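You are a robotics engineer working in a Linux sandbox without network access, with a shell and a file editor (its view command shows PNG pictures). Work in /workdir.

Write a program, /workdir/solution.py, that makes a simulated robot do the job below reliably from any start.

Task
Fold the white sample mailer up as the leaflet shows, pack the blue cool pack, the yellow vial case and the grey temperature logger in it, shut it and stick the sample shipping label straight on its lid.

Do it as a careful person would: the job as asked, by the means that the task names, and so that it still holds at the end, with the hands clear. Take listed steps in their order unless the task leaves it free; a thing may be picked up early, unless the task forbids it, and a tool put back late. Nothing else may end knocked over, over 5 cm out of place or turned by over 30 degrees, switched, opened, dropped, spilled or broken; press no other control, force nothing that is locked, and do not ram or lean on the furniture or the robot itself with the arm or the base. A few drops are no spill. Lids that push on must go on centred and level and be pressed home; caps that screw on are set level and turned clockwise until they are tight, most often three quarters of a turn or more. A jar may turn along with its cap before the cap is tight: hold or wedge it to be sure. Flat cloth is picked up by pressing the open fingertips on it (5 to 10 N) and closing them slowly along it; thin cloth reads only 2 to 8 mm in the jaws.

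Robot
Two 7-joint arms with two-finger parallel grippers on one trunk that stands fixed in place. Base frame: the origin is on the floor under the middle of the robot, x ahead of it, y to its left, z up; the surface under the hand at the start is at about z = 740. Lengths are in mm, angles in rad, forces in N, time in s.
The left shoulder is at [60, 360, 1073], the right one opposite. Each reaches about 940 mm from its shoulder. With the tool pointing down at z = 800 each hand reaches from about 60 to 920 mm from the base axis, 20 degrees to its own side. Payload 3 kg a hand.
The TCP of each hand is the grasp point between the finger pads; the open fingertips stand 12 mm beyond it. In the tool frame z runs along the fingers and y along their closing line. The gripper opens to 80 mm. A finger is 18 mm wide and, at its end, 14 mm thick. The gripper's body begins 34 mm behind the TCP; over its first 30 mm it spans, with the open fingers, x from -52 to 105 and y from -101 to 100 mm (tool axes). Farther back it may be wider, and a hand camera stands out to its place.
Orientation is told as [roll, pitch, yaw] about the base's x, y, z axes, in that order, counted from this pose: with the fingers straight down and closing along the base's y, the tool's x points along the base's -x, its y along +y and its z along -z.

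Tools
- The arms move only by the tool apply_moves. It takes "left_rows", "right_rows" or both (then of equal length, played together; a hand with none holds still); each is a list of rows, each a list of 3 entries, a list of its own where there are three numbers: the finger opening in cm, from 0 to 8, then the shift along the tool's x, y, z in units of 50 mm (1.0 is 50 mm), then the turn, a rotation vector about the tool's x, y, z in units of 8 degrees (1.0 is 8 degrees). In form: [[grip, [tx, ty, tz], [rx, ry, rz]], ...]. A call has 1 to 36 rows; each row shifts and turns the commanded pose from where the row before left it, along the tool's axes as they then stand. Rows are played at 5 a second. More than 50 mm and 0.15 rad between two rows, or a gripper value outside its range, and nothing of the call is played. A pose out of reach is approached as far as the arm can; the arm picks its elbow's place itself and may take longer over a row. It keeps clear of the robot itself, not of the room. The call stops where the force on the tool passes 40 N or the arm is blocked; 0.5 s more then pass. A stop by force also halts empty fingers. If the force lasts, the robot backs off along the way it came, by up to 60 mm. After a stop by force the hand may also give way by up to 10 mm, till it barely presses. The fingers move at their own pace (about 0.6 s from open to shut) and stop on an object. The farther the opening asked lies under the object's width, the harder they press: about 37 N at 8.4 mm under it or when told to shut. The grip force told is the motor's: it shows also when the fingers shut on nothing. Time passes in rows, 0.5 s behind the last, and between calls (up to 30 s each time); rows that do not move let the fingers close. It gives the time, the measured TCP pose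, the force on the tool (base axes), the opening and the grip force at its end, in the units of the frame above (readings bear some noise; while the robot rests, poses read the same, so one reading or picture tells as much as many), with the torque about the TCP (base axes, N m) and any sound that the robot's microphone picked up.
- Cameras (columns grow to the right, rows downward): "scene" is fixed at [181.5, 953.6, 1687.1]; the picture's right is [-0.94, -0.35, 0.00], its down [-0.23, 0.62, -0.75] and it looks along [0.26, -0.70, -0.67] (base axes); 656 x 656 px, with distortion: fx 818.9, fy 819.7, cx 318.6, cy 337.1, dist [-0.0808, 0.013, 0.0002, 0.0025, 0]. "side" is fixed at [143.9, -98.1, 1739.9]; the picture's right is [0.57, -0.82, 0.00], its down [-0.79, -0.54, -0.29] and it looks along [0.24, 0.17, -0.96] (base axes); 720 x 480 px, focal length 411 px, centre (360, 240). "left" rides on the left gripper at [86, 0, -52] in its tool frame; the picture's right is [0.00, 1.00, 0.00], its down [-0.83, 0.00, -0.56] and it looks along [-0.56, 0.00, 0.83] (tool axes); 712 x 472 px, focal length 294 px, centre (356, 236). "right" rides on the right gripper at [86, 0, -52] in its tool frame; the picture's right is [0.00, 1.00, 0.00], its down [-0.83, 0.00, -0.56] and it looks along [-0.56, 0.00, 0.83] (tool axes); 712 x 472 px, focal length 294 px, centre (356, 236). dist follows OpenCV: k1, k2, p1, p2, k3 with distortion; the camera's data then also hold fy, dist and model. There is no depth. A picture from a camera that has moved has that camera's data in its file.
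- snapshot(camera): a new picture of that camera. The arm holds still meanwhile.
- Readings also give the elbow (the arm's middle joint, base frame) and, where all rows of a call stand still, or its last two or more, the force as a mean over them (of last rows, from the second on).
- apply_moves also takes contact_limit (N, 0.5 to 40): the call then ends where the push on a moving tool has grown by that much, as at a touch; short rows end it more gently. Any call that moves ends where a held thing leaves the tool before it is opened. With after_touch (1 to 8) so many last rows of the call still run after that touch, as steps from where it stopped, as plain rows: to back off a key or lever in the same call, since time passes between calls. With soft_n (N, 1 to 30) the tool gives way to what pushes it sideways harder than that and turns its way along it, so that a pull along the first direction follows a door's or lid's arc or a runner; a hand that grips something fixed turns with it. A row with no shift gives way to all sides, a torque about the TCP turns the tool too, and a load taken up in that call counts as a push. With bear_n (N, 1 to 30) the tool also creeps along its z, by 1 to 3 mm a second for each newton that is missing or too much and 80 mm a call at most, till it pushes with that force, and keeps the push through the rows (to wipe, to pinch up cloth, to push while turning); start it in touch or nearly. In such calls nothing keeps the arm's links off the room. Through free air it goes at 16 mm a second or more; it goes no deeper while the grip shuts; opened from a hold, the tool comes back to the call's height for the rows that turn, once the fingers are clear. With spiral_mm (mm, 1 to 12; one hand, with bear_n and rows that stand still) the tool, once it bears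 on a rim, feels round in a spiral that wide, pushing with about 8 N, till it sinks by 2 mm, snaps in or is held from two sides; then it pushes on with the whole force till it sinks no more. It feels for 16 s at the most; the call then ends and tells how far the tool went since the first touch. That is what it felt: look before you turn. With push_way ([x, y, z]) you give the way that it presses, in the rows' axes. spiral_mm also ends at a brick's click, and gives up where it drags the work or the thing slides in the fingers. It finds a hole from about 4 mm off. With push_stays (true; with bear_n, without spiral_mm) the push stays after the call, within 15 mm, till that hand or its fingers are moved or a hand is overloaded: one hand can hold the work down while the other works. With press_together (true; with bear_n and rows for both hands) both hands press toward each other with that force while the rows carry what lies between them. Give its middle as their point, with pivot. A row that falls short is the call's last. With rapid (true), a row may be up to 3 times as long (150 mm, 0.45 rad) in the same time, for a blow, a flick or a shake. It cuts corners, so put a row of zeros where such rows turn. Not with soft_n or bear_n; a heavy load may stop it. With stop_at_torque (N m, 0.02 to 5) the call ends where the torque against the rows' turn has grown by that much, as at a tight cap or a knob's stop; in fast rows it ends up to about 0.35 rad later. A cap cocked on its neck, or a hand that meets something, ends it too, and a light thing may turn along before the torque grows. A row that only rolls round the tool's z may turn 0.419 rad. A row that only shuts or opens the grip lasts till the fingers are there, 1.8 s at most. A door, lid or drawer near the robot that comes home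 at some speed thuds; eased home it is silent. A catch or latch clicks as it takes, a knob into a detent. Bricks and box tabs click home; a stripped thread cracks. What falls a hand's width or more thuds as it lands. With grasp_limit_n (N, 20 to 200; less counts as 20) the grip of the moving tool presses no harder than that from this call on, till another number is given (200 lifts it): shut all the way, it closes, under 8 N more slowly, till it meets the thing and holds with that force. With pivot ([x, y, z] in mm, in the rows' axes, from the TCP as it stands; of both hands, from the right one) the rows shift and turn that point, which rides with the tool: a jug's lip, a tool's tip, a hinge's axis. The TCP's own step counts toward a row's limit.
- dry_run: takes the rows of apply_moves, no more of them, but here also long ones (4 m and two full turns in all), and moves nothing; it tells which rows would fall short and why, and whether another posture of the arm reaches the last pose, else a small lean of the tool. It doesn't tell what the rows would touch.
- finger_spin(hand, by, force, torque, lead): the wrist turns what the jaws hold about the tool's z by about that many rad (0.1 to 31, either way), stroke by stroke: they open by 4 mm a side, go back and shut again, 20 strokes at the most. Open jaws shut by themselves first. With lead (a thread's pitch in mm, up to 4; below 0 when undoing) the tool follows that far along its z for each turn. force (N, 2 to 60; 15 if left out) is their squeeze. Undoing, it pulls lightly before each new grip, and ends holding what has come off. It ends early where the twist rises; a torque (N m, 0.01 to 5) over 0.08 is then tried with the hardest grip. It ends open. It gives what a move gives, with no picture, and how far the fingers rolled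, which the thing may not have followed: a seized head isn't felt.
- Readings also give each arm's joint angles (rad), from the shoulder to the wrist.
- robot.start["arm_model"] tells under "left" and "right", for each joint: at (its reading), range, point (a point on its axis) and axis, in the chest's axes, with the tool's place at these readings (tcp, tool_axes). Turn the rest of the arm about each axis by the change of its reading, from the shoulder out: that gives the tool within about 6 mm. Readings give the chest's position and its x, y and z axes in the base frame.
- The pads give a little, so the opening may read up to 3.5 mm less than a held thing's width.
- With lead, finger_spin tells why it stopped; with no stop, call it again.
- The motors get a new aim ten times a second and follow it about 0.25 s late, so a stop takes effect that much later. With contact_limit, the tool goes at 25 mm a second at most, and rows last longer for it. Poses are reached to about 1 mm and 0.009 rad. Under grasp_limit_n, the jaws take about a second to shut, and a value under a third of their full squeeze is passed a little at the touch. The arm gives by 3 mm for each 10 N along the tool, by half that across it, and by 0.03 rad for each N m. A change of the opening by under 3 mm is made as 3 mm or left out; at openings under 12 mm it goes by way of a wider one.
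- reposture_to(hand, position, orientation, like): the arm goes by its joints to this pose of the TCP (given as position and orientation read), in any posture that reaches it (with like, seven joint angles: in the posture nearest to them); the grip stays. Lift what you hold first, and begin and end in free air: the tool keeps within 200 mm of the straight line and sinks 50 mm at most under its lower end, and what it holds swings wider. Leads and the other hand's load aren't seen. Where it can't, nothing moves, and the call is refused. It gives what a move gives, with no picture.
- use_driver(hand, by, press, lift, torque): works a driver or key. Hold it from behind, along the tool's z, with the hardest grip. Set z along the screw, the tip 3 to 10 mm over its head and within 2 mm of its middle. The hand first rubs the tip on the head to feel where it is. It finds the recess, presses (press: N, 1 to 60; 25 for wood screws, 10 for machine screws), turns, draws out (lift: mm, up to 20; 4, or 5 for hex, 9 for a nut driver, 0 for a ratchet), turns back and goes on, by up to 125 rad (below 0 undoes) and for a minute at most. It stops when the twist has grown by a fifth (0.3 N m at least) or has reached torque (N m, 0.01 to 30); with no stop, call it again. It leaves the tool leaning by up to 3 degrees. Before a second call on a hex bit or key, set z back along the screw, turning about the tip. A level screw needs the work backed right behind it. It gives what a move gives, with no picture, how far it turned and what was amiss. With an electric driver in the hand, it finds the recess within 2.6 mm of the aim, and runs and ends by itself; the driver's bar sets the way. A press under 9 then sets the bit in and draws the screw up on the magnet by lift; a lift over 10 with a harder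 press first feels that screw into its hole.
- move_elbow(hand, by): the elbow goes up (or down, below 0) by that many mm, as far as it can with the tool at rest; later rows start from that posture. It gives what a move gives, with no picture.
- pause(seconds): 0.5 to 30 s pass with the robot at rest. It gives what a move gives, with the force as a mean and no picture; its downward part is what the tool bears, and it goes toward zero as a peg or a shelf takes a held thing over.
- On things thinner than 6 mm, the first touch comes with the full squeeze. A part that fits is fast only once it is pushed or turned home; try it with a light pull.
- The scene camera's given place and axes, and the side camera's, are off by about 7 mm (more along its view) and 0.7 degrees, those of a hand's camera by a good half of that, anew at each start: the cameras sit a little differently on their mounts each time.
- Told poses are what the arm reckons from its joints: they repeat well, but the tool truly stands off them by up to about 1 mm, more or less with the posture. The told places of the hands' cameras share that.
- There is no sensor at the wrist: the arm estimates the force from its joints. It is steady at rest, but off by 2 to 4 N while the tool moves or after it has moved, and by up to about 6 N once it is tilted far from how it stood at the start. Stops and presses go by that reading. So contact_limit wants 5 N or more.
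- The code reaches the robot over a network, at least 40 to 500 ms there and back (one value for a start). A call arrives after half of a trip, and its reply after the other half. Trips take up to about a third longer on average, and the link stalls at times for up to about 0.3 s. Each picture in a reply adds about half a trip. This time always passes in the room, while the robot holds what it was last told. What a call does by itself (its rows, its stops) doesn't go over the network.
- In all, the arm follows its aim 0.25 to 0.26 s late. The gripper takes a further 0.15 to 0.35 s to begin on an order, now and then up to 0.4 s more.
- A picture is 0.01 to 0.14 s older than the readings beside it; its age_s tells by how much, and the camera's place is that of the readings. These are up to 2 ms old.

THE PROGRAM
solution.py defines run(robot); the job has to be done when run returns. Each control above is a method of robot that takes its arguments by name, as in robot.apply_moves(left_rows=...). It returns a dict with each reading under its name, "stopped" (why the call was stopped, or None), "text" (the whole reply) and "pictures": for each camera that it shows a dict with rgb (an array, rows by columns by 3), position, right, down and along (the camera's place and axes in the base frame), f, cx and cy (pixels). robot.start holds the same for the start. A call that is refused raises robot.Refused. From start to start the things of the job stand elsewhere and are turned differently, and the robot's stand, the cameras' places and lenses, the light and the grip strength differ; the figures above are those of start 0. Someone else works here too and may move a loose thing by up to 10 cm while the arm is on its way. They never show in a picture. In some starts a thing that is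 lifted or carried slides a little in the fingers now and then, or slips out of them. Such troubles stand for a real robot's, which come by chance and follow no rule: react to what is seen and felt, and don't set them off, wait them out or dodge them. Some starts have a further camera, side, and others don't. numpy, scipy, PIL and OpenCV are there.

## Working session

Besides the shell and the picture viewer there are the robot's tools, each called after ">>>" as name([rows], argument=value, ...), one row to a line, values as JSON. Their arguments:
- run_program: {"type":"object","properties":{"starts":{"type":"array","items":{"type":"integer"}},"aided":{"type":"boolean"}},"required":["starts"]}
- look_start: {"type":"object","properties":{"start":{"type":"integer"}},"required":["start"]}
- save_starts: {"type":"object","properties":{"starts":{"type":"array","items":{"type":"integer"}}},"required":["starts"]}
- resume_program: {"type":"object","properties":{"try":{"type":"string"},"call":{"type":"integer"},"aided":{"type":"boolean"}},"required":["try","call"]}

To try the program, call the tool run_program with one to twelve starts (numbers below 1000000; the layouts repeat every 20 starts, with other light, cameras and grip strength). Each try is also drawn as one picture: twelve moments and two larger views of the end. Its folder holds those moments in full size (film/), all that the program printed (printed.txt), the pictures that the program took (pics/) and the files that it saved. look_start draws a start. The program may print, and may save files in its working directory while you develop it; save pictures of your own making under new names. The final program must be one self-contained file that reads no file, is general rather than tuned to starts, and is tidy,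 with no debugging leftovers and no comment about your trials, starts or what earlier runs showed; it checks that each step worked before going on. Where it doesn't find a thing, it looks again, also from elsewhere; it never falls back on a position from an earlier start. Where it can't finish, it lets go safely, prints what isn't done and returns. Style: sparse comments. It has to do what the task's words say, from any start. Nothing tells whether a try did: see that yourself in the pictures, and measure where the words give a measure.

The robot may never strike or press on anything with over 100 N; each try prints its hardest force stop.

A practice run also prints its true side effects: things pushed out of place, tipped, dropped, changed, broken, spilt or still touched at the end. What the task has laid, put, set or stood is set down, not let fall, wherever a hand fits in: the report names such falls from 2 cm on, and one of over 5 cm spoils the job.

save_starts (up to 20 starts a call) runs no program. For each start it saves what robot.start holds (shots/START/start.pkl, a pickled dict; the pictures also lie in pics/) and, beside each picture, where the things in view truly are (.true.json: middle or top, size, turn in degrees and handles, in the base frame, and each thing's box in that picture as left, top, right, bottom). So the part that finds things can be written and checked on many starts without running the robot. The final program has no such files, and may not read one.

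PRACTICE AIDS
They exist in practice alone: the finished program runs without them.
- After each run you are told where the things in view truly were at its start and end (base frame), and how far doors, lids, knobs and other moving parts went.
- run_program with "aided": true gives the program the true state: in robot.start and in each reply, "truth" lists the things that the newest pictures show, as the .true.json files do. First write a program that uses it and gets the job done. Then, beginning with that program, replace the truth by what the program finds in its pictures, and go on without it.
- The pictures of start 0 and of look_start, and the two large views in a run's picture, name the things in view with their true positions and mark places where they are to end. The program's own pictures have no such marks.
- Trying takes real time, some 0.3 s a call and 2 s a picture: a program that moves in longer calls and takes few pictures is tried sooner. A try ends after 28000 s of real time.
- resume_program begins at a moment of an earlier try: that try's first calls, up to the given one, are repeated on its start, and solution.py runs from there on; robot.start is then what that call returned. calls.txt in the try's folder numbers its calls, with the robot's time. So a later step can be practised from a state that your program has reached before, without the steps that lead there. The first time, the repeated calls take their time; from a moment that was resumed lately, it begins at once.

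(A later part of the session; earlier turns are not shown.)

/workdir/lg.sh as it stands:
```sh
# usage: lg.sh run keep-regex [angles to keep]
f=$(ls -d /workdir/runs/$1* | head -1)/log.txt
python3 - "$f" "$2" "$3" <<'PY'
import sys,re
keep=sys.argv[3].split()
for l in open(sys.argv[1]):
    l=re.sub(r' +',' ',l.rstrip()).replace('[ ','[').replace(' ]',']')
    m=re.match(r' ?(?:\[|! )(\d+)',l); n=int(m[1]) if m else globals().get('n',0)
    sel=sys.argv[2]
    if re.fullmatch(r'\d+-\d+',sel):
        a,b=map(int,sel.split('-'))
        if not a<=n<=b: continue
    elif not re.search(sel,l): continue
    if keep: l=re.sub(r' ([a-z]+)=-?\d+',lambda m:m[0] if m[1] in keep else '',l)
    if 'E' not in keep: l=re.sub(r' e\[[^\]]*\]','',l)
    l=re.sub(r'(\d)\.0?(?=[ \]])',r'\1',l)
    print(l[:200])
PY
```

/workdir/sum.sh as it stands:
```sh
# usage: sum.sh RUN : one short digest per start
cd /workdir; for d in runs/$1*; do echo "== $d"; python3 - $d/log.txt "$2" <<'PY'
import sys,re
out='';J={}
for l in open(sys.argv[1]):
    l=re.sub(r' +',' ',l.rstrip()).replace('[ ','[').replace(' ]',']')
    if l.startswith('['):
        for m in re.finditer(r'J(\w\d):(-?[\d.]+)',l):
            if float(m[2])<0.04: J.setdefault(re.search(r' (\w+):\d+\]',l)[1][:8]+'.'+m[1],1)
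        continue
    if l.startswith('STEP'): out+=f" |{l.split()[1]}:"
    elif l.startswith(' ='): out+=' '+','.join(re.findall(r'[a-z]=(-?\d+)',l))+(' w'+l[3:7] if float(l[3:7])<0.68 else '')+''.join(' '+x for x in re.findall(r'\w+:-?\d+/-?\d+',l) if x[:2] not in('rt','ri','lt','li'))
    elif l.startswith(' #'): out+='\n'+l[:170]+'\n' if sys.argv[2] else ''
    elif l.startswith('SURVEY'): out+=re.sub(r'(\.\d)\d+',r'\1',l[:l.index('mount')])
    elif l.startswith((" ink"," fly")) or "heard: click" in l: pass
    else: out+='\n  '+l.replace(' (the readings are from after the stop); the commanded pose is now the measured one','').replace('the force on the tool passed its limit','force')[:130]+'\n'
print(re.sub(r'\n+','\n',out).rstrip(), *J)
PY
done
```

>>> run_program(starts=[100,101,102,103], aided=true)

```text
start 100: the program ran to its end; ended at 1294 s after 583 calls; force stops 0; side effects: none; picture: runs/084_start100/film.png
truly, at the start (base frame, mm): white sample mailer middle [464.0, 91.0, 741.0], turned 158.0 degrees; blue cool pack middle [446.0, 342.0, 748.0], turned -174.0 degrees; white sample mailer inside top [462.0, 88.0, 743.0], turned 158.0 degrees; yellow vial case middle [625.0, 240.0, 749.0], turned 18.0 degrees; grey temperature logger middle [388.0, -285.0, 748.0], turned -81.0 degrees; sample shipping label middle [550.0, -265.0, 815.0], turned -123.0 degrees; label feeder middle [586.0, -289.0, 777.0], turned -123.0 degrees; white sample mailer left lid wing middle [496.0, -105.0, 741.0], turned to 0.0 degrees (shut 90.0, open 0.0); white sample mailer left back ear middle [539.0, -30.0, 741.0], turned to 0.0 degrees (shut 90.0, open 0.0); white sample mailer front wall middle [496.0, 170.0, 741.0], turned to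 0.0 degrees (shut 90.0, open 0.0); white sample mailer right front ear middle [389.0, 212.0, 741.0], turned to -0.0 degrees (shut 90.0, open 0.0); white sample mailer left inner wall middle [637.0, 22.0, 741.0], turned to 0.0 degrees (shut 90.0, open 0.0); white sample mailer left wall top middle [607.0, 33.0, 741.0], turned to 0.0 degrees (shut 90.0, open 0.0); white sample mailer left outer wall middle [577.0, 46.0, 741.0], turned to -0.0 degrees (shut 90.0, open 0.0); white sample mailer lid middle [400.0, -66.0, 741.0], turned to -0.0 degrees (shut 90.0, open 0.0); white sample mailer tuck flap middle [370.0, -140.0, 741.0], turned to -0.0 degrees (shut 90.0, open 0.0)
truly, at the end (base frame, mm): white sample mailer middle [550.0, 170.0, 741.0], turned -90.0 degrees; blue cool pack middle [553.0, 197.0, 751.0], turned 180.0 degrees; white sample mailer inside top [554.0, 170.0, 743.0], turned -90.0 degrees; yellow vial case middle [547.0, 113.0, 752.0], turned 0.0 degrees; grey temperature logger middle [553.0, 154.0, 751.0], turned 180.0 degrees; sample shipping label middle [546.0, 154.0, 799.0], turned -92.0 degrees; white sample mailer left wall top middle [550.0, 261.0, 799.0], turned to 90.7 degrees (shut 90.0, open 0.0); white sample mailer right wall top middle [550.0, 80.0, 800.0], turned to 89.3 degrees (shut 90.0, open 0.0); white sample mailer left lid wing middle [550.0, 249.0, 776.0], turned to 100.2 degrees (shut 90.0, open 0.0); white sample mailer right lid wing middle [550.0, 88.0, 776.0], turned to 89.3 degrees (shut 90.0, open 0.0); white sample mailer left outer wall middle [550.0, 264.0, 771.0], turned to 89.5 degrees (shut 90.0, open 0.0); white sample mailer left front ear middle [518.0, 260.0, 769.0], turned to 89.5 degrees (shut 90.0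, open 0.0); white sample mailer right outer wall middle [550.0, 77.0, 771.0], turned to 89.5 degrees (shut 90.0, open 0.0); white sample mailer left inner wall middle [550.0, 257.0, 771.0], turned to 88.6 degrees (shut 90.0, open 0.0); white sample mailer right front ear middle [518.0, 80.0, 769.0], turned to 89.5 degrees (shut 90.0, open 0.0); white sample mailer right inner wall middle [550.0, 84.0, 771.0], turned to 90.0 degrees (shut 90.0, open 0.0)
truly, parts that move: white sample mailer left lid wing turns from 90 (shut) to 0 (open) degrees: 0 at the start, 0 to 172 on the way, 100.2 at the end; white sample mailer left back ear turns from 90 (shut) to 0 (open) degrees: 0 at the start, -1.6 to 146.4 on the way, 89.5 at the end; white sample mailer front wall turns from 90 (shut) to 0 (open) degrees: 0 at the start, 0 to 130.3 on the way, 89.4 at the end; white sample mailer right front ear turns from 90 (shut) to 0 (open) degrees: -0 at the start, -0 to 146.4 on the way, 89.5 at the end; white sample mailer left inner wall turns from 90 (shut) to 0 (open) degrees: 0 at the start, 0 to 111 on the way, 88.6 at the end; white sample mailer left wall top turns from 90 (shut) to 0 (open) degrees: 0 at the start, 0 to 99 on the way, 90.7 at the end; white sample mailer left outer wall turns from 90 (shut) to 0 (open) degrees: -0 at the start, -0 to 90.4 on the way, 89.5 at the end; white sample mailer lid turns from 90 (shut) to 0 (open) degrees: -0 at the start, -2 to 91.5 on the way, 91.5 at the end
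DONE

start 101: the program ran to its end; ended at 1205 s after 523 calls; force stops 0; side effects: none; picture: runs/084_start101/film.png
truly, at the start (base frame, mm): white sample mailer middle [587.0, -76.0, 741.0], turned -67.0 degrees; blue cool pack middle [766.0, 316.0, 748.0], turned -46.0 degrees; white sample mailer inside top [591.0, -74.0, 743.0], turned -67.0 degrees; yellow vial case middle [710.0, 187.0, 749.0], turned -67.0 degrees; grey temperature logger middle [625.0, -384.0, 748.0], turned 77.0 degrees; sample shipping label middle [793.0, -368.0, 815.0], turned -89.0 degrees; white sample mailer left inner wall middle [515.0, 96.0, 741.0], turned to 0.0 degrees (shut 90.0, open 0.0); white sample mailer left wall top middle [527.0, 67.0, 741.0], turned to 0.0 degrees (shut 90.0, open 0.0); white sample mailer left back ear middle [621.0, 63.0, 741.0], turned to 0.0 degrees (shut 90.0, open 0.0); white sample mailer left outer wall middle [540.0, 37.0, 741.0], turned to -0.0 degrees (shut 90.0, open 0.0); white sample mailer left lid wing middle [705.0, 85.0, 741.0], turned to 0.0 degrees (shut 90.0, open 0.0); white sample mailer left front ear middle [465.0, -2.0, 741.0], turned to -0.0 degrees (shut 90.0, open 0.0); white sample mailer right front ear middle [554.0, -214.0, 741.0], turned to -0.0 degrees (shut 90.0, open 0.0); white sample mailer back wall middle [666.0, -43.0, 741.0], turned to -0.0 degrees (shut 90.0, open 0.0); white sample mailer right inner wall middle [659.0, -248.0, 741.0], turned to 0.0 degrees (shut 90.0, open 0.0); white sample mailer right wall top middle [647.0, -219.0, 741.0], turned to 0.0 degrees (shut 90.0, open 0.0)
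truly, at the end (base frame, mm): white sample mailer middle [547.0, -6.0, 741.0], turned -87.0 degrees; blue cool pack middle [547.0, 39.0, 751.0], turned 2.0 degrees; white sample mailer inside top [551.0, -5.0, 743.0], turned -87.0 degrees; yellow vial case middle [548.0, -51.0, 752.0], turned 3.0 degrees; sample shipping label middle [543.0, -24.0, 799.0], turned -86.0 degrees; white sample mailer right wall top middle [551.0, -96.0, 800.0], turned to 88.8 degrees (shut 90.0, open 0.0); white sample mailer left wall top middle [543.0, 85.0, 800.0], turned to 88.8 degrees (shut 90.0, open 0.0); white sample mailer right lid wing middle [551.0, -85.0, 776.0], turned to 96.1 degrees (shut 90.0, open 0.0); white sample mailer left lid wing middle [544.0, 72.0, 776.0], turned to 100.4 degrees (shut 90.0, open 0.0); white sample mailer right outer wall middle [551.0, -99.0, 771.0], turned to 89.5 degrees (shut 90.0, open 0.0); white sample mailer left outer wall middle [543.0, 88.0, 771.0], turned to 89.5 degrees (shut 90.0, open 0.0); white sample mailer left front ear middle [511.0, 83.0, 769.0], turned to 89.5 degrees (shut 90.0, open 0.0); white sample mailer right inner wall middle [551.0, -92.0, 771.0], turned to 90.5 degrees (shut 90.0, open 0.0); white sample mailer left inner wall middle [543.0, 81.0, 771.0], turned to 90.5 degrees (shut 90.0, open 0.0); white sample mailer left back ear middle [574.0, 86.0, 769.0], turned to 89.5 degrees (shut 90.0, open 0.0); white sample mailer right back ear middle [582.0, -94.0, 769.0], turned to 89.5 degrees (shut 90.0, open 0.0)
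truly, parts that move: white sample mailer left inner wall turns from 90 (shut) to 0 (open) degrees: 0 at the start, 0 to 110.9 on the way, 90.5 at the end; white sample mailer left wall top turns from 90 (shut) to 0 (open) degrees: 0 at the start, 0 to 98.8 on the way, 88.8 at the end; white sample mailer left back ear turns from 90 (shut) to 0 (open) degrees: 0 at the start, -2 to 143.1 on the way, 89.5 at the end; white sample mailer left outer wall turns from 90 (shut) to 0 (open) degrees: -0 at the start, -0 to 90.3 on the way, 89.5 at the end; white sample mailer left lid wing turns from 90 (shut) to 0 (open) degrees: 0 at the start, 0 to 172 on the way, 100.4 at the end; white sample mailer left front ear turns from 90 (shut) to 0 (open) degrees: -0 at the start, -0.2 to 144.8 on the way, 89.5 at the end; white sample mailer right front ear turns from 90 (shut) to 0 (open) degrees: -0 at the start, -0 to 144 on the way, 89.5 at the end; white sample mailer back wall turns from 90 (shut) to 0 (open) degrees: -0 at the start, -0 to 91.2 on the way, 90.9 at the end
DONE

start 102: the program ran to its end; ended at 1143 s after 580 calls; force stops 0; side effects: none; picture: runs/084_start102/film.png
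truly, at the start (base frame, mm): white sample mailer middle [470.0, 37.0, 741.0], turned -108.0 degrees; blue cool pack middle [681.0, 200.0, 748.0], turned -9.0 degrees; white sample mailer inside top [473.0, 36.0, 743.0], turned -108.0 degrees; yellow vial case middle [581.0, 329.0, 749.0], turned -15.0 degrees; grey temperature logger middle [475.0, -452.0, 748.0], turned -126.0 degrees; sample shipping label middle [591.0, -346.0, 815.0], turned -115.0 degrees; white sample mailer left inner wall middle [527.0, 215.0, 741.0], turned to 0.0 degrees (shut 90.0, open 0.0); white sample mailer left wall top middle [517.0, 185.0, 741.0], turned to 0.0 degrees (shut 90.0, open 0.0); white sample mailer left back ear middle [585.0, 121.0, 741.0], turned to 0.0 degrees (shut 90.0, open 0.0); white sample mailer left outer wall middle [507.0, 154.0, 741.0], turned to -0.0 degrees (shut 90.0, open 0.0); white sample mailer left lid wing middle [663.0, 84.0, 741.0], turned to 0.0 degrees (shut 90.0, open 0.0); white sample mailer left front ear middle [424.0, 172.0, 741.0], turned to -0.0 degrees (shut 90.0, open 0.0); label feeder middle [630.0, -364.0, 777.0], turned -115.0 degrees; white sample mailer back wall middle [551.0, 11.0, 741.0], turned to -0.0 degrees (shut 90.0, open 0.0); white sample mailer lid middle [631.0, -14.0, 741.0], turned to -0.0 degrees (shut 90.0, open 0.0); white sample mailer right inner wall middle [413.0, -140.0, 741.0], turned to 0.0 degrees (shut 90.0, open 0.0)
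truly, at the end (base frame, mm): white sample mailer middle [511.0, 25.0, 741.0], turned -89.0 degrees; blue cool pack middle [512.0, 69.0, 751.0], turned 0.0 degrees; white sample mailer inside top [515.0, 25.0, 743.0], turned -89.0 degrees; yellow vial case middle [509.0, -22.0, 752.0], turned 2.0 degrees; grey temperature logger middle [512.0, 24.0, 751.0], turned -179.0 degrees; sample shipping label middle [503.0, 3.0, 799.0], turned -89.0 degrees; white sample mailer left wall top middle [510.0, 115.0, 800.0], turned to 89.1 degrees (shut 90.0, open 0.0); white sample mailer right wall top middle [513.0, -66.0, 800.0], turned to 89.7 degrees (shut 90.0, open 0.0); white sample mailer left lid wing middle [511.0, 103.0, 776.0], turned to 99.6 degrees (shut 90.0, open 0.0); white sample mailer left outer wall middle [510.0, 118.0, 771.0], turned to 89.5 degrees (shut 90.0, open 0.0); white sample mailer left front ear middle [478.0, 114.0, 769.0], turned to 89.5 degrees (shut 90.0, open 0.0); white sample mailer right lid wing middle [513.0, -56.0, 776.0], turned to 92.8 degrees (shut 90.0, open 0.0); white sample mailer left inner wall middle [510.0, 111.0, 771.0], turned to 90.2 degrees (shut 90.0, open 0.0); white sample mailer right outer wall middle [513.0, -69.0, 771.0], turned to 89.5 degrees (shut 90.0, open 0.0); white sample mailer right front ear middle [481.0, -66.0, 769.0], turned to 89.5 degrees (shut 90.0, open 0.0); white sample mailer right inner wall middle [512.0, -62.0, 771.0], turned to 89.6 degrees (shut 90.0, open 0.0)
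truly, parts that move: white sample mailer left inner wall turns from 90 (shut) to 0 (open) degrees: 0 at the start, 0 to 109 on the way, 90.2 at the end; white sample mailer left wall top turns from 90 (shut) to 0 (open) degrees: 0 at the start, 0 to 99 on the way, 89.1 at the end; white sample mailer left back ear turns from 90 (shut) to 0 (open) degrees: 0 at the start, -1.9 to 148.3 on the way, 89.5 at the end; white sample mailer left outer wall turns from 90 (shut) to 0 (open) degrees: -0 at the start, -0 to 90.4 on the way, 89.5 at the end; white sample mailer left lid wing turns from 90 (shut) to 0 (open) degrees: 0 at the start, 0 to 172 on the way, 99.6 at the end; white sample mailer left front ear turns from 90 (shut) to 0 (open) degrees: -0 at the start, -0.2 to 143.5 on the way, 89.5 at the end; white sample mailer back wall turns from 90 (shut) to 0 (open) degrees: -0 at the start, -0 to 91.3 on the way, 90.9 at the end; white sample mailer lid turns from 90 (shut) to 0 (open) degrees: -0 at the start, -1.9 to 91.5 on the way, 91.5 at the end
DONE

start 103: the program ran to its end; ended at 1288 s after 499 calls; force stops 1, the hardest at 40 N; side effects: none; picture: runs/084_start103/film.png
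truly, at the start (base frame, mm): white sample mailer middle [574.0, -62.0, 741.0], turned -72.0 degrees; blue cool pack middle [537.0, 258.0, 748.0], turned -130.0 degrees; white sample mailer inside top [578.0, -61.0, 743.0], turned -72.0 degrees; yellow vial case middle [781.0, 265.0, 749.0], turned 170.0 degrees; grey temperature logger middle [543.0, -330.0, 748.0], turned -169.0 degrees; sample shipping label middle [709.0, -341.0, 815.0], turned -67.0 degrees; white sample mailer left inner wall middle [515.0, 115.0, 741.0], turned to 0.0 degrees (shut 90.0, open 0.0); label feeder middle [748.0, -325.0, 777.0], turned -67.0 degrees; white sample mailer left wall top middle [525.0, 85.0, 741.0], turned to 0.0 degrees (shut 90.0, open 0.0); white sample mailer left outer wall middle [536.0, 54.0, 741.0], turned to -0.0 degrees (shut 90.0, open 0.0); white sample mailer left back ear middle [618.0, 74.0, 741.0], turned to 0.0 degrees (shut 90.0, open 0.0); white sample mailer right inner wall middle [633.0, -239.0, 741.0], turned to 0.0 degrees (shut 90.0, open 0.0); white sample mailer left front ear middle [458.0, 20.0, 741.0], turned to -0.0 degrees (shut 90.0, open 0.0); white sample mailer right wall top middle [623.0, -209.0, 741.0], turned to 0.0 degrees (shut 90.0, open 0.0); white sample mailer right front ear middle [531.0, -197.0, 741.0], turned to -0.0 degrees (shut 90.0, open 0.0); white sample mailer right outer wall middle [613.0, -178.0, 741.0], turned to -0.0 degrees (shut 90.0, open 0.0)
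truly, at the end (base frame, mm): white sample mailer middle [542.0, 65.0, 741.0], turned -92.0 degrees; blue cool pack middle [534.0, 378.0, 748.0], turned -130.0 degrees; white sample mailer inside top [546.0, 65.0, 743.0], turned -92.0 degrees; yellow vial case middle [775.0, 300.0, 749.0], turned 170.0 degrees; grey temperature logger middle [543.0, -330.0, 748.0], turned -169.0 degrees; sample shipping label middle [709.0, -341.0, 815.0], turned -67.0 degrees; white sample mailer left lid wing middle [626.0, 165.0, 853.0], turned to 13.4 degrees (shut 90.0, open 0.0); white sample mailer right lid wing middle [625.0, -41.0, 851.0], turned to -1.3 degrees (shut 90.0, open 0.0); white sample mailer right inner wall middle [537.0, -95.0, 778.0], turned to 76.1 degrees (shut 90.0, open 0.0); white sample mailer left front ear middle [505.0, 165.0, 774.0], turned to 68.5 degrees (shut 90.0, open 0.0); white sample mailer right front ear middle [500.0, -26.0, 774.0], turned to 84.4 degrees (shut 90.0, open 0.0); white sample mailer tuck flap middle [652.0, 62.0, 927.0], turned to -0.0 degrees (shut 90.0, open 0.0); white sample mailer left back ear middle [584.0, 161.0, 774.0], turned to 71.7 degrees (shut 90.0, open 0.0); white sample mailer right back ear middle [577.0, -29.0, 774.0], turned to 82.9 degrees (shut 90.0, open 0.0); white sample mailer lid middle [627.0, 62.0, 851.0], turned to -5.7 degrees (shut 90.0, open 0.0); white sample mailer right wall top middle [537.0, -89.0, 749.0], turned to 2.0 degrees (shut 90.0, open 0.0)
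truly, parts that move: white sample mailer left inner wall turns from 90 (shut) to 0 (open) degrees: 0 at the start, -0.3 to 1.2 on the way, 1.2 at the end; white sample mailer left wall top turns from 90 (shut) to 0 (open) degrees: 0 at the start, -0.5 to 1.2 on the way, 1.1 at the end; white sample mailer left outer wall turns from 90 (shut) to 0 (open) degrees: -0 at the start, -0 to 5.5 on the way, 3.9 at the end; white sample mailer left back ear turns from 90 (shut) to 0 (open) degrees: 0 at the start, -2.2 to 143.3 on the way, 71.7 at the end; white sample mailer right inner wall turns from 90 (shut) to 0 (open) degrees: 0 at the start, 0 to 140.4 on the way, 76.1 at the end; white sample mailer left front ear turns from 90 (shut) to 0 (open) degrees: -0 at the start, -0 to 143.7 on the way, 68.5 at the end; white sample mailer right wall top turns from 90 (shut) to 0 (open) degrees: 0 at the start, -22.9 to 73.3 on the way, 2 at the end; white sample mailer right front ear turns from 90 (shut) to 0 (open) degrees: -0 at the start, -0 to 144.5 on the way, 84.4 at the end
GIVEUP locking the right wall locking the right wall failed 4 times
```

```bash
cd /workdir; bash sum.sh 084
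```

```text
== runs/084_start100
 |-1:SURVEY 302.6 [464.6 92. 158.3] start [395.7 40. -90.] home [545.7 175. -90.]  |0: |1:   
   ! 99 right hand OOR: row 11 (row 11: the arm would meet the other arm; short by 5.0 mm and 0.052 rad)
  folding the front wall: out of reach, approached as far as the arm can: row 11 (row 11: the arm would meet the other arm; short by
   ! 100 right hand OOR: row 1 (row 1: the arm would meet the other arm; short by 4.0 mm and 0.052 rad)
   ! 122 right hand OOR: row 1 (row 1: the arm would meet the other arm; short by 9.0 mm and 0.052 rad)
   ! 123 right hand OOR: row 1 (row 1: the arm would meet the other arm; short by 12.0 mm and 0.035 rad)
   ! 124 right hand OOR: row 1 (row 1: the arm would meet the other arm; short by 11.0 mm and 0.017 rad)
   ! 125 right hand OOR: row 1 (row 1: the arm would meet the other arm; short by 9.0 mm and 0.017 rad)
   ! 126 right hand OOR: row 1 (row 1: the arm would meet the other arm; short by 11.0 mm and 0.017 rad)
   ! 127 right hand OOR: row 1 (row 1: the arm would meet the other arm; short by 19.0 mm and 0.0 rad)
 76 |2: 76,37 |3: 79,1 |4:
   ! 206 right hand OOR: row 3 (row 3: joint 6, 7 at its end (1 is at the shoulder); short by 12.0 mm and 0.017 rad)
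 75 74,73,89,87 |5: 74,73,87,86 |6: 29 |7:
   ! 296 stopped in row 7 (right hand): the held thing left the tool; the commanded pose is now the measured one
   ! 297 stopped in row 7 (right hand): the held thing left the tool; the commanded pose is now the measured one
 91,90,89,91,89 |8: 25 |9:
   ! 348 stopped in row 6 (left hand): the held thing left the tool; the commanded pose is now the measured one
 91,90,90,90,88 |10:  |11:  |12:  |13: 0,97 |14: 1,98,48 |15: 92,88 |16: 91 |17: 92
  DONE fly.r7
== runs/084_start101
 |-1:SURVEY 449.8 [586.7 -75.5 -67.3] start [542.8 0. -90.] home [542.8 -10. -90.]  |0: |1:  
   ! 62 right hand OOR: row 12 (row 12: the arm would meet the other arm; short by 9.0 mm and 0.122 rad)
  folding the front wall: out of reach, approached as far as the arm can: row 12 (row 12: the arm would meet the other arm; short by
   ! 63 right hand OOR: row 1 (row 1: the arm would meet the other arm; short by 6.0 mm and 0.087 rad)
   ! 86 right hand OOR: row 2 (row 2: the arm would meet the other arm; short by 6.0 mm and 0.035 rad)
   ! 87 right hand OOR: row 1 (row 1: the arm would meet the other arm; short by 8.0 mm and 0.017 rad)
   ! 88 right hand OOR: row 1 (row 1: the arm would meet the other arm; short by 11.0 mm and 0.017 rad)
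   ! 89 right hand OOR: row 1 (row 1: the arm would meet the other arm; short by 9.0 mm and 0.017 rad)
   ! 90 right hand OOR: row 1 (row 1: the arm would meet the other arm; short by 11.0 mm and 0.017 rad)
   ! 91 right hand OOR: row 2 (row 2: the arm would meet the other arm; short by 17.0 mm and 0.0 rad)
 78 |2: 77,38 |3: 78,2 |4: 77,73,86,87 |5: 77,72,87,86 |6: 27 |7:
   ! 230 stopped in row 6 (right hand): the held thing left the tool; the commanded pose is now the measured one
 90,90,90,89,88 |8: 21 |9:
   ! 281 stopped in row 6 (left hand): the held thing left the tool; the commanded pose is now the measured one
 91,90,90,90,88 |10:  |11:  |12:  |13: 1,98 |14: 1,98,48 |15: 92,88 |16: 90 |17: 90
  DONE
== runs/084_start102
 |-1:SURVEY 351.6 [470. 37.1 252.3] start [444.7 0. -90.] home [509.7 30. -90.]  |0: |1:  
   ! 61 right hand OOR: row 12 (row 12: the arm would meet the other arm; short by 9.0 mm and 0.122 rad)
  folding the front wall: out of reach, approached as far as the arm can: row 12 (row 12: the arm would meet the other arm; short by
   ! 62 right hand OOR: row 1 (row 1: the arm would meet the other arm; short by 8.0 mm and 0.122 rad)
   ! 85 right hand OOR: row 2 (row 2: the arm would meet the other arm; short by 4.0 mm and 0.017 rad)
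   ! 86 right hand OOR: row 1 (row 1: the arm would meet the other arm; short by 10.0 mm and 0.017 rad)
   ! 87 right hand OOR: row 1 (row 1: the arm would meet the other arm; short by 9.0 mm and 0.0 rad)
   ! 88 right hand OOR: row 1 (row 1: the arm would meet the other arm; short by 12.0 mm and 0.0 rad)
   ! 89 right hand OOR: row 1 (row 1: the arm would meet the other arm; short by 11.0 mm and 0.0 rad)
   ! 90 right hand OOR: row 1 (row 1: the arm would meet the other arm; short by 20.0 mm and 0.0 rad)
 76 |2: 76,38 |3: 78,1 |4: 76 77,72,89,86 |5: 77,72,88,87 |6: 28 |7: 89,89,90,90,89 |8: 24 |9:
   ! 316 stopped in row 7 (left hand): the held thing left the tool; the commanded pose is now the measured one
 90,90,90,90,88 |10:
  packing the cool pack: the fingers missed the cool pack
   |11:  |12:  |13: 1,97 |14: 1,97,49 |15: 91,88 |16: 91 |17: 91
  DONE
== runs/084_start103
 |-1:SURVEY 450.3 [573.8 -61.4 -71.6] start [543.4 0. -90.] home [543.4 65. -90.]  |0: |1:  
   ! 75 right hand OOR: row 11 (row 11: the arm would meet the other arm; short by 9.0 mm and 0.122 rad)
  folding the front wall: out of reach, approached as far as the arm can: row 11 (row 11: the arm would meet the other arm; short by
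   ! 76 right hand OOR: row 1 (row 1: the arm would meet the other arm; short by 10.0 mm and 0.14 rad)
   ! 97 right hand OOR: row 2 (row 2: the arm would meet the other arm; short by 9.0 mm and 0.052 rad)
   ! 98 right hand OOR: row 1 (row 1: the arm would meet the other arm; short by 9.0 mm and 0.052 rad)
   ! 99 right hand OOR: row 1 (row 1: the arm would meet the other arm; short by 11.0 mm and 0.035 rad)
   ! 100 right hand OOR: row 1 (row 1: the arm would meet the other arm; short by 11.0 mm and 0.017 rad)
   ! 101 right hand OOR: row 1 (row 1: the arm would meet the other arm; short by 12.0 mm and 0.017 rad)
   ! 102 right hand OOR: row 1 (row 1: the arm would meet the other arm; short by 10.0 mm and 0.017 rad)
   ! 103 right hand OOR: row 1 (row 1: the arm would meet the other arm; short by 20.0 mm and 0.0 rad)
 77 |2: 77,39 |3: 78,1 |4:
   ! 176 right hand OOR: row 4 (row 4: joint 6, 7 at its end (1 is at the shoulder); short by 23.0 mm and 0.0 rad)
 77 77,72,85,86 |5: 77,73,87,85 |6:
   ! 242 stopped in row 15 (left hand): the held thing left the tool; the commanded pose is now the measured one
   fit reach 14 worth 0.49 [521.7 55.3 -86.7]
   fit reach 154 worth 0.51 [519.9 55.3 -87.2]
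   fit reach 14 worth 0.52 [519.7 55.3 -87.3]
 10
   dry 266 right hand would fall short: row 2, 3 (row 2: joint 1, 6 at its end (1 is at the shoulder); short by 14.0 mm and 0.0 rad;
 62 16 27 |7:
   ! 349 stopped in row 2 (right hand): force at 40 N
 77,79,47,91,16 lfe:75/67 77,73,10,91,90 w0.64 lfe:75/67 lbe:85/64 lw:1/14 rfe:84/68 rw:10/32 77 w0.63 lfe:75/67 lbe:85/64 lw:1/14 rfe:84/68 rw:10/32 77,74,31,91,96 lbe:85/73 lw:1/13 77,74,18,91,91 lbe:85/72 lw:1/13
  GIVEUP locking the right wall locking the right wall failed 4 times fly.r6 __init__.l7 release.l7
```

```bash
cd /workdir; ./lg.sh 084_start103 "232-352" "fw bw row rwt riw rfe rbe low" | cut -c1-190
```

```text
[234 crease_side:1110] r[378.9 -18.1 273.6] F[-1 1 -1] g80 | box [0.7 0.9 1] y-0.1 t0 bw=73 fw=77
[235 fly:313] l[-138.9 -19.9 280.9] F[0 1 0] g80 | box [0.7 0.9 1] y-0.1 t0 bw=73 fw=77
 fly 236 l 0.6 0.4 0 2.4 1.9 0.3 -2.9 -> -0.3 -0.4 0.8 2.6 1.1 0.7 -1.9 __init__ crease_side
[238 fly:318] l[-57.4 -76.4 136.4] F[0 1 2] g44 | box [0.7 0.9 1] y-0.1 t0 bw=73 fw=77 rfe=84
[240 __init__:976] l[-58.2 -67.2 47.1] F[0 0 1] g40 | box [0.7 0.9 1] y-0.1 t0 bw=73 fw=77 rfe=84
[241 __init__:977] l[-58.6 -66.8 47.6] F[0 0 1] g3 | box [0.7 -0.1 2] y-0.1 t0 bw=73 fw=77 rfe=84
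 ! 242 stopped in row 15 (left hand): the held thing left the tool; the commanded pose is now the measured one
[242 crease_side:1116] l[-13 -56.8 146.5] F[-2 1 0] g0 | box [21.7 1.9 1] y2.9 t0 bw=68 fw=77 rfe=84
[243 restore:244] r[379.8 -19.9 271.9] F[0 0 -1] g80 | box [21.7 1.9 1] y2.9 t0 bw=68 fw=77 rfe=84
[244 crease_side:1116] l[10.6 -56.4 158.3] F[-2 1 1] g0 | box [21.7 1.9 1] y2.9 t0 bw=68 fw=77 rbe=85 rfe=84
[245 crease_side:1117] | box [21.7 1.9 1] y2.9 t0 bw=68 fw=77 rbe=85 rfe=84
[246 crease_side:1118] l[-56.7 -56.1 48.2] F[1 0 2] g0 | box [17.7 -3.1 1] y-0.1 t0 bw=68 fw=70 rfe=84
[247 release:989] l[-56.9 -67.2 47.4] F[0 0 1] g0 | box [16.7 -9.1 1] y-1.1 t0 bw=68 fw=62 rfe=84
[248 release:990] l[-56.9 -67.2 47.4] F[0 0 2] g30 | box [10.6 -19.1 1] y2.9 t0 bw=68 fw=59 rfe=84
[249 release:991] l[-57.7 -77.4 146.9] F[-1 1 2] g30 | box [10.6 -19.1 1] y2.9 t0 bw=68 fw=62 rfe=84
[250 both_sides:772] r[139.4 -21.4 211.3] F[0 -1 -2] g80 | box [10.6 -19.1 1] y2.9 t0 bw=68 fw=62 rfe=84
[251 fly:313] l[-58.1 -77.8 279.7] F[-1 0 1] g30 | box [10.6 -19.1 1] y2.9 t0 fw=62 rbe=85 rfe=84 row=9
 fly 252 l 0.3 -0.1 -0 2.5 0.6 0.5 -1.4 -> 0.4 -0.2 -0.1 2.5 0.4 0.7 -1.3 both_sides look
[254 fly:318] l[-139.8 -21.2 212.1] F[0 -1 2] g80 | box [10.6 -19.1 1] y2.9 t0 rbe=85 rfe=84
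 fit reach 14 worth 0.49 [521.7 55.3 -86.7]
[257 overview:731] l[-389.1 -0.7 313.2] F[-2 0 0] g80 r[387.1 -0.1 311.7] F[0 0 0] g80 | box [-55 1 1] y3 t0
 fit reach 154 worth 0.51 [519.9 55.3 -87.2]
[260 both_sides:772] l[-139.9 -21.8 212.1] F[0 1 2] g80 r[137.9 -20.5 210.9] F[0 -1 0] g80 | box [0.4 1.1 1] y0.2 t0 rbe=85 rfe=84 row=9
 fit reach 14 worth 0.52 [519.7 55.3 -87.3]
 = 0.77 [519.5 55.3 -87.2] err [0.4 1.5] 0.2
[263 carry:1068] l[-280.9 -20.4 223.4] F[-1 0 -1] g80 | box [0.4 1.5 1] y0.2 t0 fw=62 rbe=85 rfe=84 row=9
[264 fly:313] r[138 -20.6 279.2] F[-1 0 -1] g80 | box [0.4 1.5 1] y0.2 t0 rbe=85 rfe=84
 fly 265 r 1.7 0.7 -0.8 2.3 2.5 0.5 -3 -> 2.4 -0.3 -1.5 2.2 2.2 -0.4 -3.2 __init__ carry
 dry 266 right hand would fall short: row 2, 3 (row 2: joint 1, 6 at its end (1 is at the shoulder); short by 14 mm and 0 rad; another posture of the arm r
 fly 267 r -0.6 1.1 1 2.3 -2.4 0.5 0.6 -> -1.2 0.5 1.8 2.5 -1.4 0.2 -0 __init__ carry
[269 fly:318] r[58 -87.6 132.7] F[0 0 -3] g40 | box [0.4 1.5 1] y0.2 t0 bw=68 fw=62 rbe=85 rfe=84 row=9
[271 __init__:976] r[57.8 -79.4 41.9] F[-1 0 -1] g40 | box [0.4 1.5 1] y0.2 t0 bw=68 fw=62 rbe=85 rfe=84 row=9
[272 __init__:977] r[58.1 -78.5 42.5] F[0 0 -2] g3 | box [0.3 -0.5 2] y0.2 t0 bw=68 fw=62 rbe=85 rfe=84 row=9
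[273 carry:1070] r[58.1 -78.9 43.7] F[0 0 -2] g3 | box [1.3 -0.6 2] y0.2 t1 bw=68 fw=62 rbe=85 rfe=84 row=9
[274 carry:1073] r[58.2 -78.8 43.8] F[0 -2 -2] g3 | box [1 -0.4 2] y0 t1 bw=68 fw=62 rbe=85 rfe=84 row=9
[275 release:989] r[58.1 -78.8 42.9] F[0 -1 -1] g3 | box [1 -0.4 2] y0 t0 bw=68 fw=62 rbe=85 rfe=84 row=9
[276 release:990] r[58.1 -78.8 42.9] F[0 -1 -1] g30 | box [1 -0.4 1] y0 t0 bw=68 fw=62 rbe=85 rfe=84 row=9
[277 release:991] r[58.5 -88.8 142.7] F[-1 -1 -3] g30 | box [1 -0.4 1] y0 t0 bw=68 fw=62 rbe=85 rfe=84 row=9
[278 both_sides:772] l[-139.9 -22.1 212.7] F[0 0 2] g80 | box [1 -0.4 1] y0 t0 fw=62 rbe=85 rfe=84 row=9
[279 fly:313] r[57.3 -87.8 280.2] F[-1 1 -2] g30 | box [1 -0.4 1] y0 t0 bw=68 fw=62
 fly 280 r 0.5 0.1 -0 2.4 0.5 0.4 -1.1 -> 0.7 -0.1 -0.1 2.4 0.4 0.6 -1 both_sides look
[282 fly:318] r[139.2 -21.5 212] F[-1 -1 -1] g80 | box [1 -0.4 1] y0 t0 rbe=85 rfe=84 row=9
 = 0.78 [542.1 65.2 -89.9] err [1.2 0.9] -0.1
[285 crease_side:1110] r[379.5 -20.1 272.7] F[-1 -1 -1] g80 | box [1.2 0.9 1] y-0.1 t0 bw=68 fw=62
[286 fly:313] l[-139 -20.4 280.1] F[-1 1 1] g80 | box [1.2 0.9 1] y-0.1 t0 bw=68 fw=62
 fly 287 l 1.4 0.5 -0.8 2.5 2.4 0.6 -3.2 -> 0.3 -0.3 0.4 2.7 1.2 0.2 -2.2 __init__ crease_side
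[289 fly:318] l[-58.8 -87.9 133.2] F[-2 2 2] g40 | box [1.2 0.9 1] y-0.1 t0 bw=68 fw=62 rfe=84
[291 __init__:976] Jl7:-0.00 l[-56.9 -78.6 42.6] F[-1 1 2] g40 | box [1.2 0.9 1] y-0.1 t0 bw=68 fw=62 rbe=85 rfe=84
[292 __init__:977] Jl7:-0.00 l[-57 -78.6 43] F[-1 1 2] g3 | box [1.2 -0.1 2] y-0.1 t0 bw=68 fw=62 rbe=85 rfe=84
[293 crease_side:1116] l[10.5 -56.5 157.5] F[-4 2 1] g3 | box [13.2 -0.1 77] y-0.1 t42 bw=67 fw=86 rfe=84
[294 crease_side:1117] | box [13.2 -0.1 77] y-0.1 t42 bw=67 fw=86 rfe=84
[295 crease_side:1118] l[-53.3 -54.7 57.9] F[8 1 30] g3 | box [9.2 1.9 9] y-0.1 t4 bw=67 fw=90 low=4 rfe=84
[296 release:989] Jl7:-0.00 l[-54.6 -78.7 48.5] F[2 -1 19] g3 | box [4.2 3.9 2] y-0.1 t0 bw=67 fw=61 rbe=85 rfe=84
[297 release:990] Jl7:-0.00 l[-54.9 -78.8 48.7] F[-2 2 3] g30 | box [3.2 2.9 1] y-0.1 t0 bw=67 fw=62 rbe=85 rfe=84
[298 release:991] l[-57.6 -88 142.7] F[-2 1 2] g30 | box [3.2 2.9 1] y-0.1 t0 bw=67 fw=62 rfe=84
[299 both_sides:772] r[138.8 -21.2 211.8] F[0 -1 -1] g80 | box [3.2 2.9 1] y-0.1 t0 fw=62 rbe=85 rfe=84 riw=1 rwt=1
[300 fly:313] l[-58.4 -87.7 279.4] F[-3 0 2] g30 | box [3.2 2.9 1] y-0.1 t0 bw=67 fw=62 rbe=85 rfe=84 riw=1 row=14 rwt=1
 fly 301 l 0.3 -0.1 -0 2.5 0.6 0.5 -1.4 -> 0.4 -0.2 -0.1 2.5 0.4 0.7 -1.3 both_sides look
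[303 fly:318] l[-139.3 -21.1 211.3] F[-1 2 0] g80 | box [3.2 2.9 1] y-0.1 t0 rbe=85 rfe=84 riw=1 row=14 rwt=1
 = 0.79 [544.2 62.3 -90.1] err [0.3 0.8] 0.1
[306 crease_side:1110] r[379.7 -20.2 272.3] F[-1 -1 0] g80 | box [0.3 0.8 1] y0.1 t0 bw=67 fw=62
[307 fly:313] l[-141.5 -23.3 280.6] F[-1 -1 2] g80 | box [0.3 0.8 1] y0.1 t0 bw=67 fw=62
 fly 308 l 1.4 0.6 -0.8 2.5 2.4 0.6 -3.2 -> 0.3 -0.3 0.4 2.7 1.3 0.2 -2.2 __init__ crease_side
[310 fly:318] l[-58.7 -88.2 132.3] F[-2 1 2] g40 | box [0.3 0.8 1] y0.1 t0 bw=67 fw=62 rfe=84
[312 __init__:976] Jl7:0.01 l[-57.9 -78.2 42.3] F[-1 1 2] g40 | box [0.3 0.8 1] y0.1 t0 bw=67 fw=62 rbe=85 rfe=84
[313 __init__:977] Jl7:0.01 l[-57.7 -78.3 43] F[-1 1 2] g3 | box [1.3 -0.2 2] y0.1 t0 bw=67 fw=62 rbe=85 rfe=84
[314 crease_side:1116] l[9.6 -56.8 158.5] F[-3 0 1] g3 | box [-0.7 -0.2 84] y0.1 t59 bw=68 fw=90 rfe=87
[315 crease_side:1117] | box [-0.7 -0.2 84] y0.1 t59 bw=68 fw=90 rfe=87
[316 crease_side:1118] l[-57.6 -56.7 48.7] F[0 0 7] g3 | box [2.3 -0.2 2] y0.1 t0 bw=68 fw=90 rfe=84
[317 release:989] Jl7:0.02 l[-58 -78.5 42.9] F[-2 2 3] g3 | box [1.3 -0.2 2] y0.1 t0 bw=68 fw=62 rbe=85 rfe=84
[318 release:990] Jl7:0.03 l[-57.9 -79.1 41.9] F[-2 1 2] g30 | box [1.3 -0.2 1] y0.1 t0 bw=68 fw=62 rbe=85 rfe=84
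[319 release:991] l[-57.8 -88.4 141.8] F[-3 2 1] g30 | box [1.3 -0.2 1] y0.1 t0 bw=68 fw=62 rfe=84
[320 both_sides:772] r[138 -20.9 211.3] F[0 -1 -2] g80 | box [1.3 -0.2 1] y0.1 t0 fw=62 rbe=85 rfe=84 riw=1 rwt=1
[321 fly:313] l[-58.1 -88.5 280] F[-1 1 2] g30 | box [1.3 -0.2 1] y0.1 t0 bw=68 fw=62 rbe=85 rfe=84 riw=1 row=28 rwt=1
 fly 322 l 0.3 -0 -0 2.5 0.6 0.5 -1.4 -> 0.4 -0.2 -0.1 2.5 0.4 0.7 -1.3 both_sides look
[324 fly:318] l[-139.8 -21.9 211.5] F[-1 2 1] g80 | box [1.3 -0.2 1] y0.1 t0 rbe=85 rfe=84 riw=1 row=28 rwt=1
 = 0.77 [543 61.5 -90.2] err [0.5 1] 0.2
STEP 7 locking the right wall call 326
[327 roll_side:1147] r[279.4 -19.9 222.3] F[-1 0 0] g80 | box [0.5 1 1] y0.2 t0 riw=1 rwt=1
[328 hold_ears:1124] l[-116.4 -1.3 91.5] F[-2 1 2] g80 | box [0.5 1 1] y0.2 t0 bw=68 fw=62
[329 hold_ears:1126] l[-91.3 -0.1 70] F[-3 2 12] g80 | box [0.5 1 1] y0.2 t0 bw=67 fw=62 rbe=85
[330 hold_ears:1127] l[-92 0.4 66.7] F[-3 2 19] g44 | box [0.5 1 1] y0.2 t0 bw=84 fw=80
[331 bear:323] l[-92 -0 66.7] F[-2 4 14] g44 | box [0.5 1 1] y0.2 t0 bw=84 fw=80
[332 roll_side:1151] l[-92 -0 66.7] F[-2 4 13] g44 r[287.6 -7.6 124.6] F[0 0 -1] g80 | box [0.5 1 1] y0.2 t0 bw=84 fw=80 riw=1
[333 roll_side:1153] l[-91.9 -0.1 66.7] F[-2 3 15] g44 r[266.9 -8.5 35.9] F[0 -2 0] g80 | box [0.5 1 2] y0.2 t0 bw=85 fw=80 riw=1 rwt=1
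[334 roll_side:1154] l[-92.1 -0 66.7] F[-2 3 14] g44 r[148.2 -8.9 121.8] F[1 0 0] g80 | box [0.5 1 2] y0.2 t0 rfe=88 riw=5 row=86 rwt=6
[335 roll_side:1155] l[-91.7 0.1 66.5] F[-2 2 13] g44 r[102.9 -9.2 47] F[-1 -1 3] g80 | box [0.5 1 1] y0.2 t0 rbe=90 rfe=93 riw=69 row=90 rwt=71
[336 roll_side:1157] l[-91.5 0.1 66.4] F[-2 2 14] g44 r[80.8 -8.9 46.2] F[2 -1 1] g32 | box [1.5 1 1] y0.2 t0 rbe=89 rfe=91 riw=74 row=89 rwt=68
[337 roll_side:1160] l[-91.5 0.1 66.4] F[-2 3 14] g44 r[78.5 -8.8 31.6] F[1 -1 2] g36 | box [1.5 1 1] y0.2 t0 rbe=89 rfe=90 riw=80 row=89 rwt=69
[338 roll_side:1160] l[-91.6 0.4 65.9] F[-2 3 14] g44 r[83.7 -9.5 33.4] F[-2 -1 -1] g24 | box [-0.5 2 1] y-0.8 t0 rbe=89 rfe=89 riw=94 row=89 rwt=68
[339 roll_side:1160] l[-90.7 -0 65.5] F[-1 2 13] g44 r[89.3 -8.7 35] F[-5 0 0] g9 | box [0.4 3 3] y-0.8 t1 rbe=90 rfe=90 riw=111 row=90 rwt=69
[340 roll_side:1160] l[-90.8 -0 65.4] F[-1 3 13] g44 r[89.9 -8.6 32.7] F[-1 -4 11] g9 | box [0.4 3 1] y-0.8 t0 rbe=90 rfe=90 riw=111 row=90 rwt=69
[341 roll_side:1160] l[-90.9 -0 65.4] F[-1 3 15] g44 r[89.9 -8.5 32.7] F[3 -9 24] g9 | box [0.4 3 1] y-0.8 t0 rbe=90 rfe=90 riw=111 row=90 rwt=69
[342 roll_side:1160] l[-91.1 -0 65.3] F[-1 2 14] g44 r[89.6 -8.1 32.8] F[-2 -1 -1] g18 | box [0.4 3 2] y0.2 t0 rbe=90 rfe=89 riw=107 row=90 rwt=66
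[343 roll_side:1160] l[-91.2 0.3 65.2] F[-1 2 15] g44 r[89.4 -7.9 28.7] F[1 -9 26] g18 | box [0.4 3 1] y0.2 t0 rbe=90 rfe=89 riw=102 row=89 rwt=72
[344 roll_side:1160] l[-91.3 0.4 65.1] F[-2 2 13] g44 r[91.1 -8.3 33.8] F[-2 0 -3] g9 | box [2.4 3 4] y-0.8 t2 low=2 rbe=90 rfe=90 riw=108 row=90 rwt=72
[345 roll_side:1160] l[-90 0.2 65.1] F[0 2 13] g44 r[91.9 -8.1 28.9] F[3 -1 3] g9 | box [2.4 3 1] y-0.8 t0 rbe=90 rfe=90 riw=108 row=90 rwt=72
[346 roll_side:1160] l[-90.2 0.2 65.1] F[0 3 15] g44 r[91.7 -8 28.9] F[6 -3 16] g9 | box [2.4 3 1] y-0.8 t0 rbe=90 rfe=90 riw=108 row=90 rwt=72
[347 roll_side:1160] l[-90.5 0.2 65] F[-1 2 13] g44 r[91 -7.7 29.1] F[-1 0 1] g18 | box [2.4 3 1] y-0.8 t0 rbe=90 rfe=89 riw=105 row=90 rwt=68
[348 roll_side:1160] l[-90.5 0.1 65.2] F[-1 3 15] g44 r[90.3 -7.4 28.7] F[2 -7 26] g18 | box [2.4 3 1] y-0.8 t0 rbe=90 rfe=89 riw=100 row=89 rwt=73
 ! 349 stopped in row 2 (right hand): the force on the tool passed its limit at 40 N
[349 roll_side:1160] r[90.4 -7 29] F[0 0 1] g9 | box [1.4 4 2] y-0.8 t0 rbe=90 rfe=90 riw=110 row=90 rwt=70
[350 bear:323] l[-90.6 1.3 64.9] F[-2 2 13] g44 | box [1.4 4 2] y-0.8 t0 rbe=90 rfe=90 riw=110 row=90 rwt=70
[351 roll_side:1160] l[-90.6 1.3 64.9] F[-2 2 13] g44 r[90.7 -7 29] F[-2 2 3] g9 | box [1.4 4 1] y-0.8 t0 rbe=90 rfe=90 riw=110 row=90 rwt=70
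[352 roll_side:1160] l[-90.6 1.3 64.9] F[-2 2 15] g44 r[90.7 -7 29] F[2 -3 17] g9 | box [1.4 4 1] y-0.8 t0 rbe=90 rfe=90 riw=111 row=90 rwt=70
```

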